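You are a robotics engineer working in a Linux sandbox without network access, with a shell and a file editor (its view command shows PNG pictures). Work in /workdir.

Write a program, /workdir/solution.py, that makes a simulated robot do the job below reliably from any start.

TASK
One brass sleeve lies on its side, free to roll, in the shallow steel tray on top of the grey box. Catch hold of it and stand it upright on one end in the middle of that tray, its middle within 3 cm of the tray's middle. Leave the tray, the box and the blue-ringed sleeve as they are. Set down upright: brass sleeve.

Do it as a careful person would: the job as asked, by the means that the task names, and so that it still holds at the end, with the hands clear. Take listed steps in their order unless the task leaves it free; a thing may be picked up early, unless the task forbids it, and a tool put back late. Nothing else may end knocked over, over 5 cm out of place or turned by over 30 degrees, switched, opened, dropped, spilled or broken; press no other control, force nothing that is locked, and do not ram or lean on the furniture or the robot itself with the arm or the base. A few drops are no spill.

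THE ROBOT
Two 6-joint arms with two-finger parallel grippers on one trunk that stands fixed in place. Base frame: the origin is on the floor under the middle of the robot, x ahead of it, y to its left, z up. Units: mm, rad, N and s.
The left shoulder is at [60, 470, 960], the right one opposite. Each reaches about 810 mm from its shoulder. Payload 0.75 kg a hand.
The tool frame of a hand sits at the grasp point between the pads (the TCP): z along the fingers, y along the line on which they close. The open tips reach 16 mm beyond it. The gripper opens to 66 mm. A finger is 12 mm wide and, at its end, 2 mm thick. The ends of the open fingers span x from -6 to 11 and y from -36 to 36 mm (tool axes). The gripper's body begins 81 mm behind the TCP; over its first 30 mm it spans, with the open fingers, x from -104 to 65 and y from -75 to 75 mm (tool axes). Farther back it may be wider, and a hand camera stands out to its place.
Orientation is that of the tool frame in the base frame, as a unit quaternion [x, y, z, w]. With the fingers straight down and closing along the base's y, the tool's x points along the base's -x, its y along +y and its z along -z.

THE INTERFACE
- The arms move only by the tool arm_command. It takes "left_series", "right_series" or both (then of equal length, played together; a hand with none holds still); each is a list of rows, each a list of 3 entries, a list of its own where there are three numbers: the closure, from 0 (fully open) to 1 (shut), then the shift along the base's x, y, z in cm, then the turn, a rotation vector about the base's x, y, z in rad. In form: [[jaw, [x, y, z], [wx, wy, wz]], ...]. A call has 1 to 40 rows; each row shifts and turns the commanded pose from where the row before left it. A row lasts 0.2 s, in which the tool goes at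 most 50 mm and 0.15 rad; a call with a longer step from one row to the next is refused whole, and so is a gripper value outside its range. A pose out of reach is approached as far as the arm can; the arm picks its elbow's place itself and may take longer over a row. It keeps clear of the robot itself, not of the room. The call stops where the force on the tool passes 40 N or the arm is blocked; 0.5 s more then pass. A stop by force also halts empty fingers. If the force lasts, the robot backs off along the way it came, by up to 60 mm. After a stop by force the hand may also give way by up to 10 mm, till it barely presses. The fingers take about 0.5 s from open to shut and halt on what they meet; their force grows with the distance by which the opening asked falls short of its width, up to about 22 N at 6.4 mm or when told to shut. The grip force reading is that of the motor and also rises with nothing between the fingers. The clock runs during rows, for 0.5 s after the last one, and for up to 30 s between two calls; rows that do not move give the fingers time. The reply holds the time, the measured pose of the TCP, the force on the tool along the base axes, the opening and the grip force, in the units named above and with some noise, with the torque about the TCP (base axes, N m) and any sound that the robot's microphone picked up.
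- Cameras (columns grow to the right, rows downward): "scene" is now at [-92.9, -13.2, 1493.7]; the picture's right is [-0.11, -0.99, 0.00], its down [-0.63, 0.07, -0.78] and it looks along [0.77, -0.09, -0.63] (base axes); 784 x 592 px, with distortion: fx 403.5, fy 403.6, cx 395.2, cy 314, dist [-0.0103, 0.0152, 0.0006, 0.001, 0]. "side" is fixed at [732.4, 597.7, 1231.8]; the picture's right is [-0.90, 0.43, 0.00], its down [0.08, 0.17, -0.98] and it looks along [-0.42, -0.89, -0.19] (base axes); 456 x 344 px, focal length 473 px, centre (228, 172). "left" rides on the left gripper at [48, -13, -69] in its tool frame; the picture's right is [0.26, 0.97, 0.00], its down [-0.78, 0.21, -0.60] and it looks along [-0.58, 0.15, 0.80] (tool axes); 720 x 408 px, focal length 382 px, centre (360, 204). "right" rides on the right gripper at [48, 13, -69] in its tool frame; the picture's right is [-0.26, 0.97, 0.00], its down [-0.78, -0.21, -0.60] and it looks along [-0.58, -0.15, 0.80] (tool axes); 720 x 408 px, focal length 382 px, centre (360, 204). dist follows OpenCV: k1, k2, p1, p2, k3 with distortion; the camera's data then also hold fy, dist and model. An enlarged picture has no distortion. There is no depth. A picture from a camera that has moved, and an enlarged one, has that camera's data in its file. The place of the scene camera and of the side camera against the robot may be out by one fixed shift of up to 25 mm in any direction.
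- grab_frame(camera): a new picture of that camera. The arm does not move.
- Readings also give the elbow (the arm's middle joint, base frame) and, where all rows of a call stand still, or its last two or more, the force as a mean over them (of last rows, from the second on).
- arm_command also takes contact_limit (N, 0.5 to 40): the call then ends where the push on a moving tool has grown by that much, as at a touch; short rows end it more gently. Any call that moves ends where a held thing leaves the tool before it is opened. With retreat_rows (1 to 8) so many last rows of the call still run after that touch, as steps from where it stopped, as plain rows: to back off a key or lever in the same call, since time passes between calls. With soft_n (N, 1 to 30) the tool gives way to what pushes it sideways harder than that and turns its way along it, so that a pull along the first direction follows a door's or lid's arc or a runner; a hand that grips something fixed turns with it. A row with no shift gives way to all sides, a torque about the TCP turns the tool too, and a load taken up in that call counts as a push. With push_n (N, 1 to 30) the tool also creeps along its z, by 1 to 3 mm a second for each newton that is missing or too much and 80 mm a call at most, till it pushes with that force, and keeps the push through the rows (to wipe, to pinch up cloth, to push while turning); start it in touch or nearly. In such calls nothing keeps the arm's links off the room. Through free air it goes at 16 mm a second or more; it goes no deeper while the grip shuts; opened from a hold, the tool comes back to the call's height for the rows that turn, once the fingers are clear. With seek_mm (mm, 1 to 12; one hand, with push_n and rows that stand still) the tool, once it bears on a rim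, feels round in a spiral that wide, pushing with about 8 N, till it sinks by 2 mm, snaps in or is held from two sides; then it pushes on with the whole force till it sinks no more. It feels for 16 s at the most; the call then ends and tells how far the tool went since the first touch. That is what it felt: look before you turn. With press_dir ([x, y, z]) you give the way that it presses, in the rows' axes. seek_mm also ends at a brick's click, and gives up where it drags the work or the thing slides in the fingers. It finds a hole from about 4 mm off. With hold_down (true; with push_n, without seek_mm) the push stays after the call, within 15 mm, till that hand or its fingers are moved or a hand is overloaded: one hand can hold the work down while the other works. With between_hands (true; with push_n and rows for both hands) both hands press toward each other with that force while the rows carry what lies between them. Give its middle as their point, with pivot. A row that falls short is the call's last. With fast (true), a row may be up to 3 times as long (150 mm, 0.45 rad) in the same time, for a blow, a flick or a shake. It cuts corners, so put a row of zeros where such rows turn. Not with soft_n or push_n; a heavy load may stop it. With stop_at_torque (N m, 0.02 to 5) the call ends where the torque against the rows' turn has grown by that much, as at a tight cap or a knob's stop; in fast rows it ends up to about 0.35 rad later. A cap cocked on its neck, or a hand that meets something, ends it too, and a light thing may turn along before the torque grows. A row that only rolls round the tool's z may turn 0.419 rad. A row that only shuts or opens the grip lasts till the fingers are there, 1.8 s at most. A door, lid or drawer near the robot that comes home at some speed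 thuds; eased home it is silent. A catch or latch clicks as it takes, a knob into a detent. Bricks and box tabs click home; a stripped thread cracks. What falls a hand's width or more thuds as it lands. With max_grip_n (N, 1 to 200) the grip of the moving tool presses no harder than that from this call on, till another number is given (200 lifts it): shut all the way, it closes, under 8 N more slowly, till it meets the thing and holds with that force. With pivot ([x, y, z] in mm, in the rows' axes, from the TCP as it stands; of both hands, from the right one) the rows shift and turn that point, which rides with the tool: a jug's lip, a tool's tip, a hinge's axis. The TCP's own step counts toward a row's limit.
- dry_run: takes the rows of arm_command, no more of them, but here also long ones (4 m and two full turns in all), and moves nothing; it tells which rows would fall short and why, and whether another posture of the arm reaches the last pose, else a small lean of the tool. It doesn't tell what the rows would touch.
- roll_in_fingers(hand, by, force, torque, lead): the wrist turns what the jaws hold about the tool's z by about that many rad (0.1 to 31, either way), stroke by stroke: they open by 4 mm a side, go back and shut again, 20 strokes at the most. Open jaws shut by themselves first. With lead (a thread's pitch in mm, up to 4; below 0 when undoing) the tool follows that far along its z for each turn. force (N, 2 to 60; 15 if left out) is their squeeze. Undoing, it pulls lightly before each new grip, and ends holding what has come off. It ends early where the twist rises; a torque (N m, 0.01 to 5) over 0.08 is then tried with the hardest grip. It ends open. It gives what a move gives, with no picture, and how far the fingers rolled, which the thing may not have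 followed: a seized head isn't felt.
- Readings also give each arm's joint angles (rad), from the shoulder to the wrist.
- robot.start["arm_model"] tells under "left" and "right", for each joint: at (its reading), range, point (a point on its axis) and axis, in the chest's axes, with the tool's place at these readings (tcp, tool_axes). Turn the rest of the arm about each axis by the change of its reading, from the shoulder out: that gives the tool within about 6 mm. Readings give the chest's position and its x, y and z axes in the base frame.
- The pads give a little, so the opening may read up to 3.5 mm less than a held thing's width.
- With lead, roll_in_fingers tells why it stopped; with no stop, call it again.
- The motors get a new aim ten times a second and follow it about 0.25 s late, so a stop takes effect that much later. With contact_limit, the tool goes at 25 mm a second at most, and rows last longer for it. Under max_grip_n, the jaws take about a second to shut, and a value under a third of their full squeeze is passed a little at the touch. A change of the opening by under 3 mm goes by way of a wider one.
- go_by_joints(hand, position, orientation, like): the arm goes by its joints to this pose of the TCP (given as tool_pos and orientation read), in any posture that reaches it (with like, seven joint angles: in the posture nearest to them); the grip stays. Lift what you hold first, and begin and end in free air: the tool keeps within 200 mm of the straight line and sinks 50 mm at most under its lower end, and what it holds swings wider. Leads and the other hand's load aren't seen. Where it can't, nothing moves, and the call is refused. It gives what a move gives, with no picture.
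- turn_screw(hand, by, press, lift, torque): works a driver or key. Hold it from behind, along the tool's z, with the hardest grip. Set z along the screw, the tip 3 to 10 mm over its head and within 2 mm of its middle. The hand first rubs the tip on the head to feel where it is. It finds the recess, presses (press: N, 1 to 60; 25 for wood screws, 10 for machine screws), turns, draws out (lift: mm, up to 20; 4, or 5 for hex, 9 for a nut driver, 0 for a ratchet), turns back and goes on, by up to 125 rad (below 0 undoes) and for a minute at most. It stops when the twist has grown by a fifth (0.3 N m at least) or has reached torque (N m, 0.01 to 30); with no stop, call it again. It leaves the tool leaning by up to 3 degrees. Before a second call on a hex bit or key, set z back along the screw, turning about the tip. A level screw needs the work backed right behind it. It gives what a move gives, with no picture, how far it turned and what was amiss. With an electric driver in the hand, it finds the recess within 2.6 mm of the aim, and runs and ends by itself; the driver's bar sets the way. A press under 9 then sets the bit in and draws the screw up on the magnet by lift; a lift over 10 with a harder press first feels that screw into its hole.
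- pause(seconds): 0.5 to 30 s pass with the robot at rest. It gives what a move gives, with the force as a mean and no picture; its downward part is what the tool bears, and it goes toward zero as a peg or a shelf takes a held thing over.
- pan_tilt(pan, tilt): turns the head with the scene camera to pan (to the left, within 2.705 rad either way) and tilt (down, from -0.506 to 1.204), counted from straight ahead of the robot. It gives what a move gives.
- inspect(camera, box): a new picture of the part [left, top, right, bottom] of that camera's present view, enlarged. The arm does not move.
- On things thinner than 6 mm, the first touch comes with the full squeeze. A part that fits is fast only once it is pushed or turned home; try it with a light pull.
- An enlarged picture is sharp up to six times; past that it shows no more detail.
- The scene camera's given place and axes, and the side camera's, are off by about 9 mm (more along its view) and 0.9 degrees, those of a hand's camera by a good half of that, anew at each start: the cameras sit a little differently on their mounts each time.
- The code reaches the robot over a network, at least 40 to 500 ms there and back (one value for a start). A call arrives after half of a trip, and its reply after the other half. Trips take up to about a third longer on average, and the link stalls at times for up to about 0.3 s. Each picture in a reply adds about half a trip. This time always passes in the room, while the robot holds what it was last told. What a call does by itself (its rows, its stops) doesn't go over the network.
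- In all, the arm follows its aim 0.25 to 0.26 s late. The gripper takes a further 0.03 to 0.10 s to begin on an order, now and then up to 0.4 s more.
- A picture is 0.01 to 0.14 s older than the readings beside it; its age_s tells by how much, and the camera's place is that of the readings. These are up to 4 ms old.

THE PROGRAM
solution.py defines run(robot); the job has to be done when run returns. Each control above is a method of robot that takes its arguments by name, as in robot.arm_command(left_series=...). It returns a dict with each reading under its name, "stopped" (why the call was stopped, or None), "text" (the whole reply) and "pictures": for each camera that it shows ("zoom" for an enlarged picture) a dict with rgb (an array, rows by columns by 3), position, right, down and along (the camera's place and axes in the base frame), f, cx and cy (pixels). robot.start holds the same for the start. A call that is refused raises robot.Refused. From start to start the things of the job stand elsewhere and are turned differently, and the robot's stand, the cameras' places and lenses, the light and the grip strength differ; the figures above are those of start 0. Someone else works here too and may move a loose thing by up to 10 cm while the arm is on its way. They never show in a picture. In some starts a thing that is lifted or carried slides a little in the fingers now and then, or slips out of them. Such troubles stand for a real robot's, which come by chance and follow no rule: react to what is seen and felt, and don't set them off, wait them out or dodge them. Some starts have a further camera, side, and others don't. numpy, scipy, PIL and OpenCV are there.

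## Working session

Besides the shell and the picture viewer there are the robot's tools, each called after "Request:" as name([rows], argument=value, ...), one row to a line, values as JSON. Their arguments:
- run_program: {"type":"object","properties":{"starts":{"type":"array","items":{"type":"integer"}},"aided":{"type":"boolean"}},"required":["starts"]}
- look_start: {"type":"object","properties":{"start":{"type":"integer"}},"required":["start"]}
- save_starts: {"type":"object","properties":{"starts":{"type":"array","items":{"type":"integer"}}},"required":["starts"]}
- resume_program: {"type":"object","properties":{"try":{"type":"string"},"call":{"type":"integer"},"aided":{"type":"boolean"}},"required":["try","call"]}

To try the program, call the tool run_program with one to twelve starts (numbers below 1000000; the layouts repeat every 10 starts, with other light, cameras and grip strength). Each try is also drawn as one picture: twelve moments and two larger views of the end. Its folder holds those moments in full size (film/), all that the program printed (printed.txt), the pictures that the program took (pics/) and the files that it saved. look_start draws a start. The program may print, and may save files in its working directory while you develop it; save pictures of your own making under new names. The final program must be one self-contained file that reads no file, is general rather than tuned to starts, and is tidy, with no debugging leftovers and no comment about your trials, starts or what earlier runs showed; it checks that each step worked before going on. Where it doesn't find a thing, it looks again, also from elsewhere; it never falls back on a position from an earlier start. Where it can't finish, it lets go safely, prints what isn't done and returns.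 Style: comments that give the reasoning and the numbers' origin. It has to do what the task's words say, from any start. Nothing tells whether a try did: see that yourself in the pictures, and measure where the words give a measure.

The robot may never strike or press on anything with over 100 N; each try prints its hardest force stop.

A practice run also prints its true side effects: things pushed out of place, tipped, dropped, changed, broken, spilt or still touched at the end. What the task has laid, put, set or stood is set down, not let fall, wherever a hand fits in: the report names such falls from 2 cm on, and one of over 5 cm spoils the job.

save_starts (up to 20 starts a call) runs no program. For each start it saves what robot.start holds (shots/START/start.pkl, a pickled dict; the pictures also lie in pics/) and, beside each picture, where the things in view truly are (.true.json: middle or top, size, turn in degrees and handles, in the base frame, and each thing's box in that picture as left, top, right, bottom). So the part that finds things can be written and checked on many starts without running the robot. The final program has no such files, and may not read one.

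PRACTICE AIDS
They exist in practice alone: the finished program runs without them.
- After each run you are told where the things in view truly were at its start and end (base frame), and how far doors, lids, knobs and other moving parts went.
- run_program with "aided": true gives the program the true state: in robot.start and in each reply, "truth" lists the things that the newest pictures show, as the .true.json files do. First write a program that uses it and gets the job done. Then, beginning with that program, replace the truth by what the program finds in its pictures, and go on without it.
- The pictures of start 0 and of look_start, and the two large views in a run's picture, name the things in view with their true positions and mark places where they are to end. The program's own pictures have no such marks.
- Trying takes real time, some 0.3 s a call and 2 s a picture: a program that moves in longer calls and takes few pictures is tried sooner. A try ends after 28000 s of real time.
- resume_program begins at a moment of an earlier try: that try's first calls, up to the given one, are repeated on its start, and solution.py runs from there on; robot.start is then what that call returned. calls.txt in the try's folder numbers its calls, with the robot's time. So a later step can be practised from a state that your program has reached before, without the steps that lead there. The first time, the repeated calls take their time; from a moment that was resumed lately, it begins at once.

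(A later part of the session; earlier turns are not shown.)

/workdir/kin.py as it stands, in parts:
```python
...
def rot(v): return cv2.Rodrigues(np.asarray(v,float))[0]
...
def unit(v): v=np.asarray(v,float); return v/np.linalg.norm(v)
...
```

View /workdir/pics/m9.png

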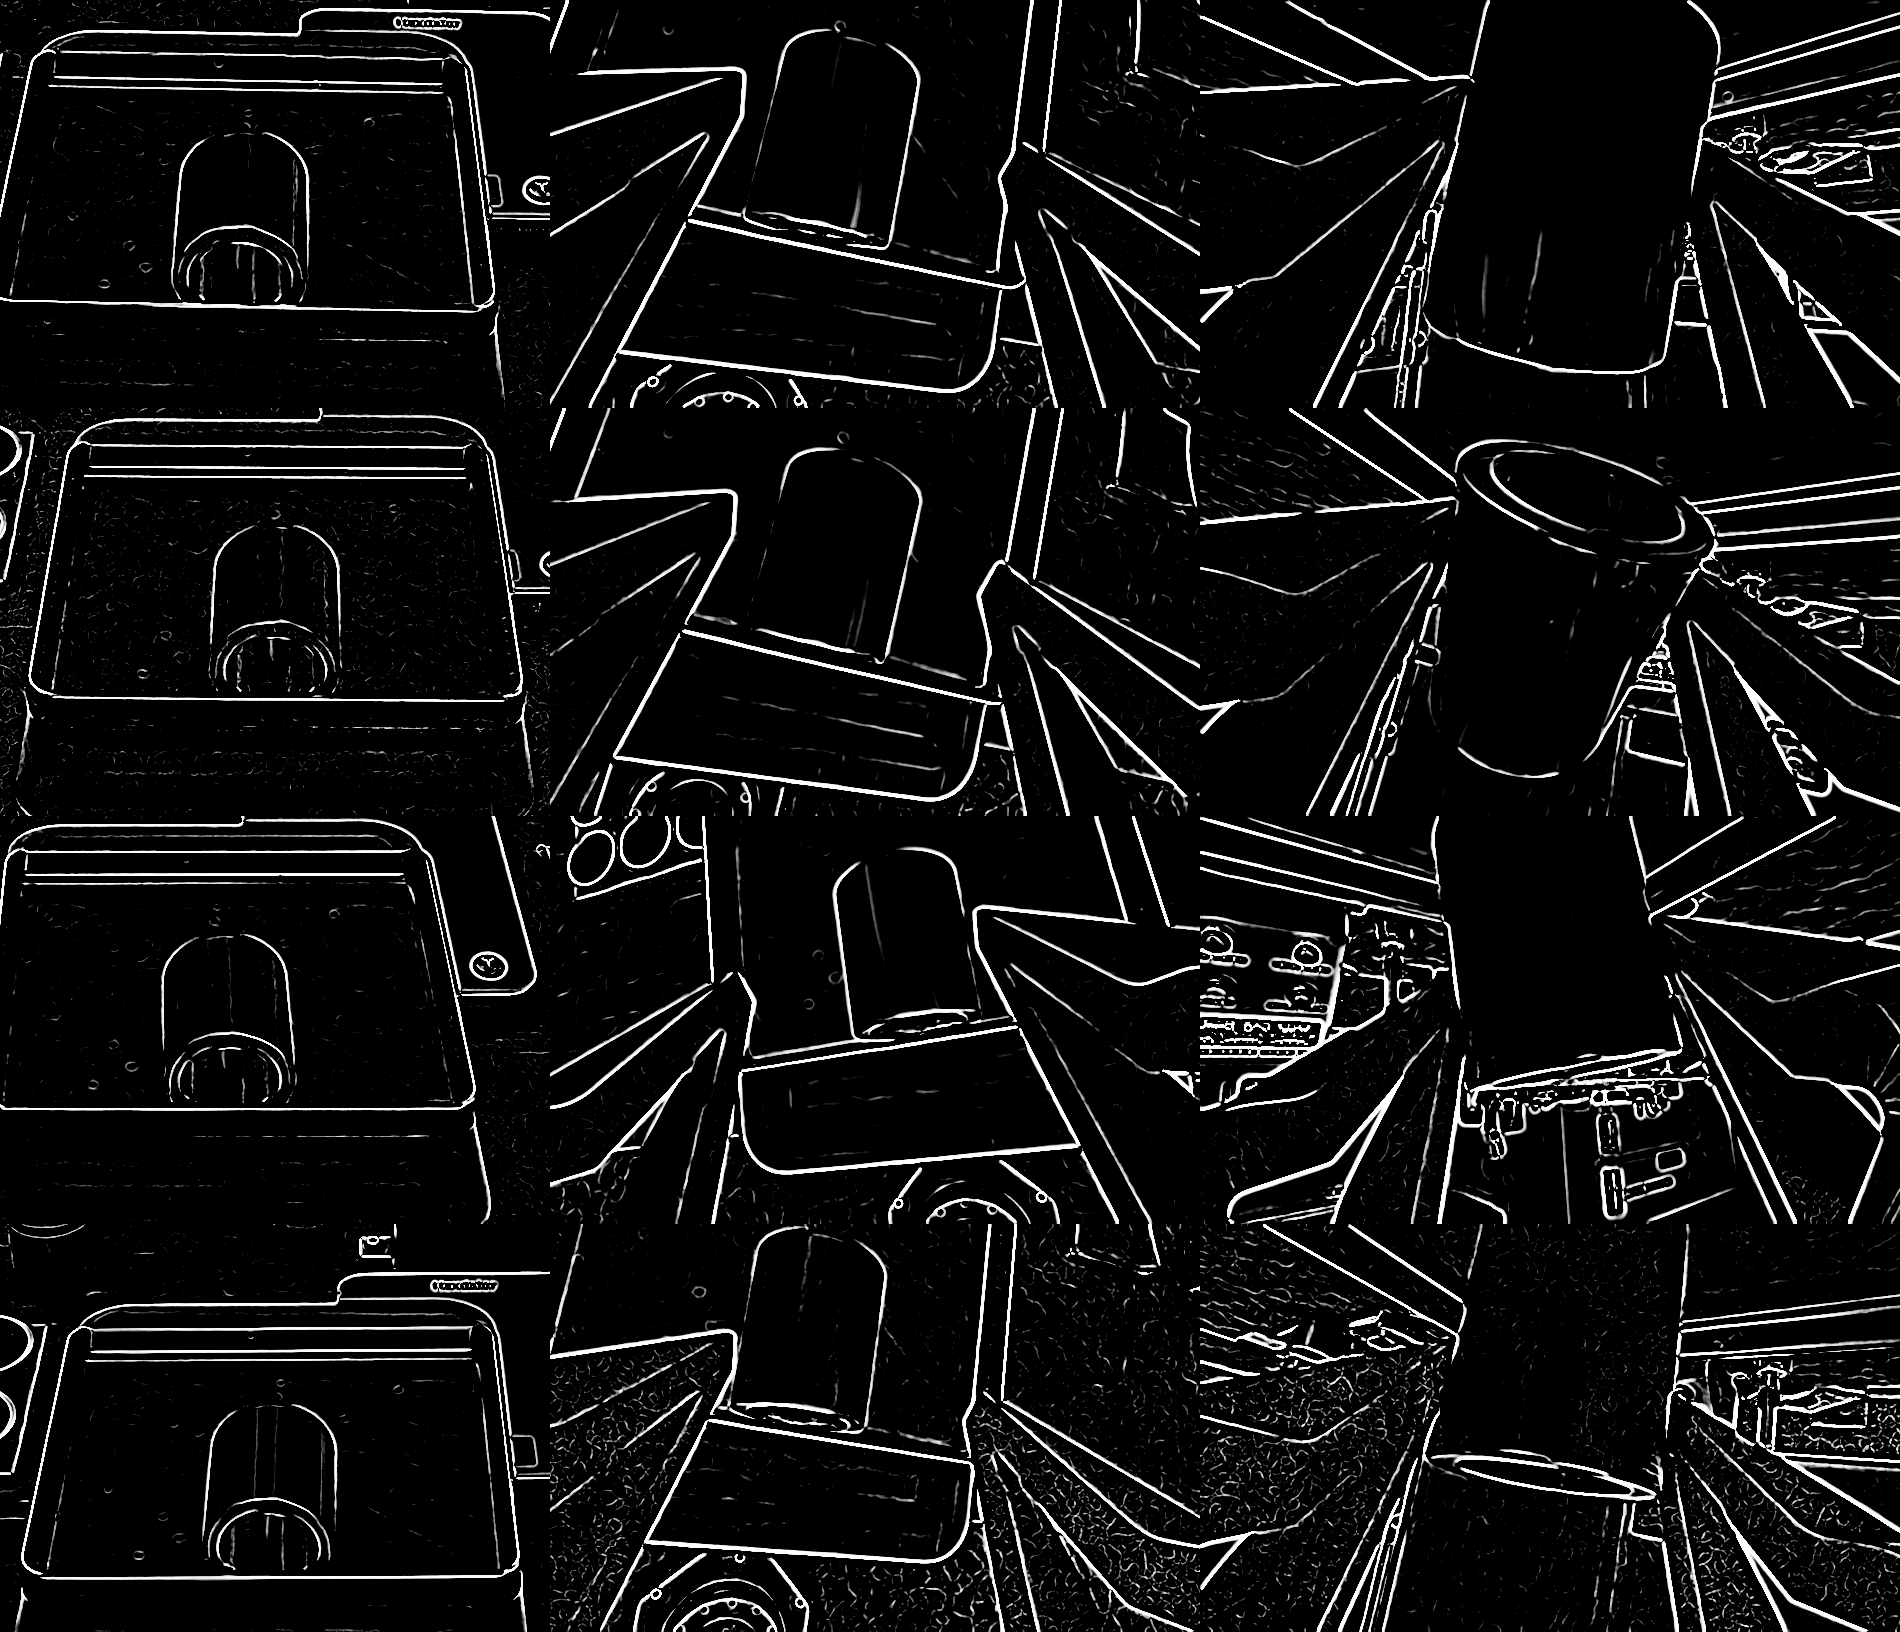

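```bash
cd /workdir; cat > t_finger.py <<'E'
import pickle,cv2,numpy as np
from kin import *
from scipy.optimize import least_squares
np.set_printoptions(precision=2,suppress=True,linewidth=200)
D=[]
for i in range(8):
    L=pickle.load(open(f'runs/005_start{i}/log.pkl','rb'))
    t,p,_,r=[x for x in L if x[0]=='pre2'][0]
    sg=-1 if i==3 else 1
    g=cv2.GaussianBlur(p['rgb'].astype(np.float32).mean(2),(0,0),1)
    gy,gx=np.gradient(g)
    e=cv2.Canny(g.astype(np.uint8),60,120)>0
    ys,xs=np.nonzero(e);n=np.c_[gx[e],gy[e]];n/=np.linalg.norm(n,axis=1)[:,None]
    P=np.c_[xs,ys].astype(float)
    def at(Q):Q=np.round(Q).astype(int);return g[np.clip(Q[:,1],0,407),np.clip(Q[:,0],0,719)]
    ok=(at(P-4*n)<85)&(at(P-8*n)<85)&(at(P+4*n)>at(P-4*n)+35)
    D.append((sg,P[ok]+.5,p['rgb'],n[ok]))
eye0=np.array([47.6,-12.8,-68.9]);right=unit([.256,.9667,0]);along=unit([-.576,.1535,.803]);AX=np.array([right,np.cross(along,right),along])
def poly(sh,o,sg,side):
    w,k,m,k2,m2,t=sh;g=33;s=50
    Q=np.array([[-w-k*s,g+m*s,16-s],[-w,g,16],[w,g,16],[w,g+t,16],[w+k2*s*.6,g+t+m2*s*.6,16-s*.6]])*[1,side,1]
    d=(Q-(eye0+o[:3]))@(AX@rot(o[3:]/100)).T
    return np.c_[360+sg*382.5*d[:,0]/d[:,2],204+382.5*d[:,1]/d[:,2]]
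def dist(P,pl):
    out=[]
    for a,b in zip(pl[:-1],pl[1:]):
        t=np.clip((P-a)@(b-a)/((b-a)@(b-a)),0,1);out.append(np.linalg.norm(P-a-t[:,None]*(b-a),axis=1))
    return np.min(out,0)
sh0=np.array([5,.35,.07,.35,.3,2.]);O=[]
rng=np.random.default_rng(0)
for sg,P,rgb,n in D:
    M=np.ones((408,720),np.uint8);M[P[:,1].astype(int),P[:,0].astype(int)]=0;DT=np.minimum(cv2.distanceTransform(M,cv2.DIST_L2,3),12)
    best=None
    for o in rng.normal(0,5,(3000,3)):
        c=0
        for s in(1,-1):
            pl=poly(sh0,np.r_[o,0,0,0],sg,s);t=np.linspace(0,1,8)[:,None]
            Q=np.vstack([pl[1]+(pl[0]-pl[1])*t*.2,pl[1]+(pl[2]-pl[1])*t,pl[3]+(pl[4]-pl[3])*t*.3]).astype(int)
            c+=DT[np.clip(Q[:,1],0,407),np.clip(Q[:,0],0,719)].sum()
        if best is None or c<best[0]:best=(c,o)
    O.append(np.r_[best[1],0,0,0])
x=np.r_[sh0,np.ravel(O)]
for gate in(14,8,4,3):
    S=[P[np.minimum(*[dist(P,poly(x[:6],x[6+6*j:12+6*j],sg,s)) for s in(1,-1)])<gate] for j,(sg,P,_,_) in enumerate(D)]
    def res(x):
        return np.concatenate([np.r_[np.minimum(*[dist(S[j],poly(x[:6],x[6+6*j:12+6*j],D[j][0],s)) for s in(1,-1)]),x[9+6*j:12+6*j]*3] for j in range(8)])
    r=least_squares(res,x,loss='soft_l1',max_nfev=30);x=r.x;print(np.median(np.abs(r.fun)),np.round(x[:6],3))
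print(x[:6].tolist());print(x[6:].reshape(-1,6),x[6:].reshape(-1,6).mean(0))
ims=[]
for j,(sg,P,rgb,n) in enumerate(D):
    im=rgb.copy()
    for s in(1,-1):cv2.polylines(im,[(poly(x[:6],x[6+6*j:12+6*j],sg,s)).astype(np.int32)],False,(255,0,0),1)
    ims.append(im)
cv2.imwrite('pics/m10.png',np.vstack([np.hstack(ims[2:4]),np.hstack(ims[4:6])])[...,::-1])
for side in('left','right'):
    E=[]
    for i in range(20):
        s=pickle.load(open(f'shots/{i}/start.pkl','rb'));p=s['pictures'][side]
        R=Rot.from_quat(s[side+'_orientation']).as_matrix();P=np.array(s[side+'_tool_pos'])
        E.append(np.r_[R.T@(p['position']-P),100*R.T@p['right'],100*R.T@p['along']])
    print(np.mean(E,0),np.std(E,0))
E
python3 t_finger.py
```

```text
0.44749425556035194 [4.74 0.45 0.13 0.18 0.49 1.77]
0.376388239374255 [4.78 0.48 0.15 0.15 0.55 1.87]
0.32317397605995285 [4.84 0.49 0.16 0.15 0.57 2.03]
0.3168384043965511 [4.88 0.5  0.16 0.15 0.58 2.05]
[4.876513323010088, 0.4973680261268613, 0.1636443956567723, 0.14551094839063342, 0.584850222024255, 2.049757343853583]
[[-12.88  -6.82   3.64   3.91  -2.45   1.76]
 [ -6.16  -0.61   2.95   1.68  -1.31   0.67]
 [ -7.41  -4.34   0.81   3.29  -1.37   2.22]
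 [ -1.26  -5.19  -7.15   3.13   0.     2.25]
 [ -0.91  -2.26   3.24   2.98  -0.32   0.86]
 [  0.87  -2.38  -3.44   2.48  -0.46   0.31]
 [ -1.17  -5.13   1.73   2.14  -0.37   0.1 ]
 [  3.08  -1.55   4.05   2.26   1.16   1.29]] [-3.23 -3.54  0.73  2.73 -0.64  1.18]
[ 47.83 -12.61 -68.76  25.6   96.67  -0.02 -57.72  15.3   80.21] [0.22 0.2  0.24 0.09 0.02 0.12 0.06 0.1  0.05]
[ 47.89  12.65 -69.59 -25.61  96.66   0.03 -57.67 -15.3   80.25] [0.34 0.31 0.12 0.11 0.03 0.09 0.08 0.12 0.06]
```

View /workdir/pics/m10.png

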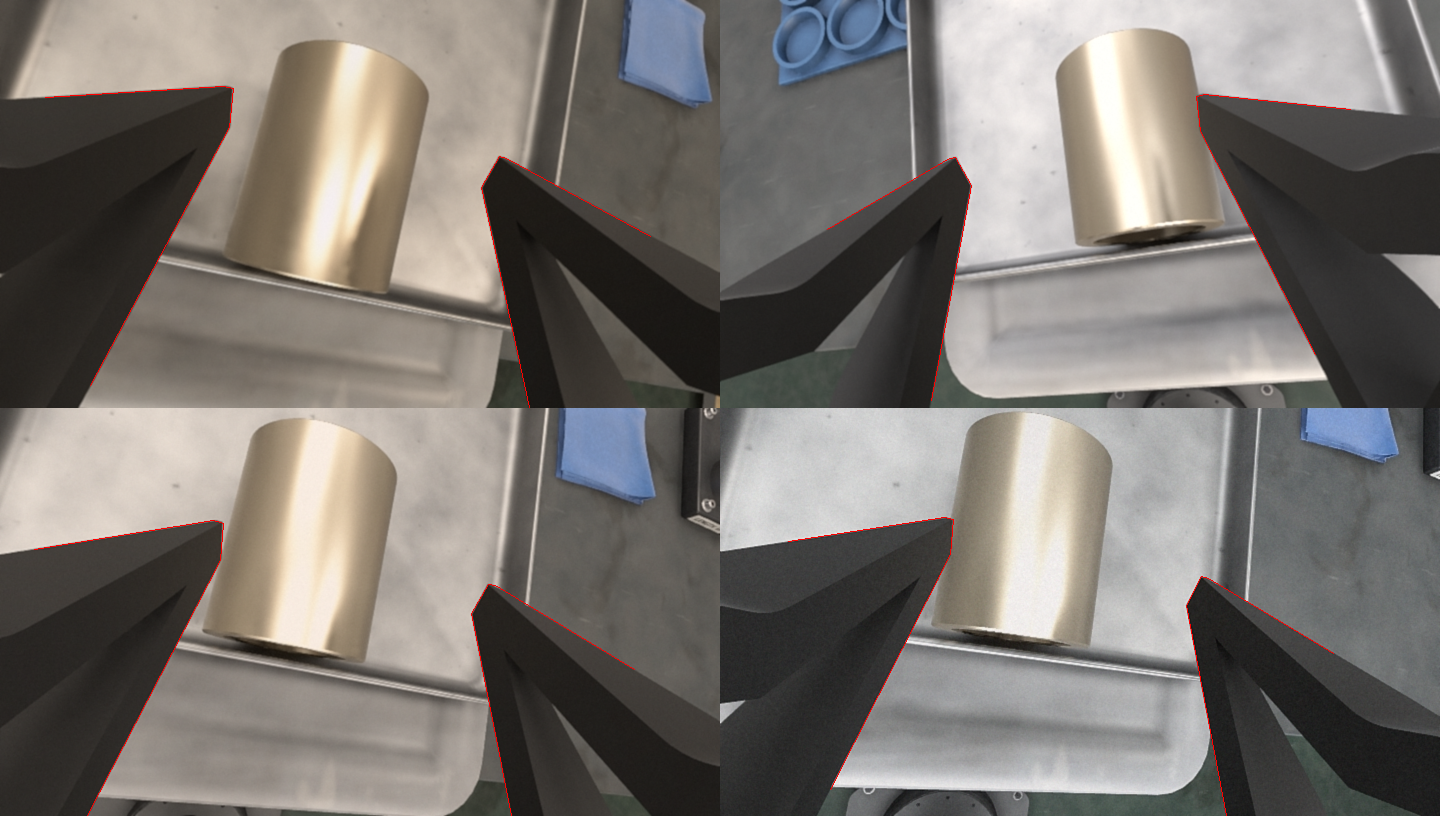

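```bash
cd /workdir; sed -i 's/g=33;s=50/g=33;s=22/; s/x\[9+6\*j:12+6\*j\]\*3/x[9+6*j:12+6*j]*0/; s/rot(o\[3:\]\/100)/np.eye(3)/; s/k2\*s\*.6,g+t+m2\*s\*.6,16-s\*.6/k*s,g+t+m2*s,16-s/' t_finger.py; python3 t_finger.py | head -14
```

```text
1.0309977454492418 [4.96 0.29 0.08 0.35 0.3  1.95]
0.7337207757125837 [5.09 0.27 0.07 0.35 0.32 2.29]
0.5798736177033754 [5.04 0.26 0.07 1.63 0.32 2.36]
0.5181627192553737 [ 5.02  0.26  0.06 14.87  0.32  2.26]
[5.017750361737107, 0.2576134742533724, 0.06099811272028901, 14.868424389478319, 0.32207024627957265, 2.258216944473202]
[[ -9.92  -2.48   3.22 -16.97   9.32   8.6 ]
 [ -4.6    1.38   3.35   0.14  -5.24  -1.83]
 [ -5.45  -0.07   0.51   7.13   5.44   2.14]
 [ -0.41  -0.66  -7.82  -3.62  -7.09  -0.43]
 [  0.04   0.91   2.87   7.04 -19.54   6.03]
 [  1.76   0.17  -3.49  -0.01  -6.49 -22.71]
 [ -0.25  -3.02   1.52 -15.75  -0.88  10.11]
 [  2.81   1.36   3.     0.65   1.22   0.67]] [-2.   -0.3   0.39 -2.67 -2.91  0.32]
[ 47.83 -12.61 -68.76  25.6   96.67  -0.02 -57.72  15.3   80.21] [0.22 0.2  0.24 0.09 0.02 0.12 0.06 0.1  0.05]
```

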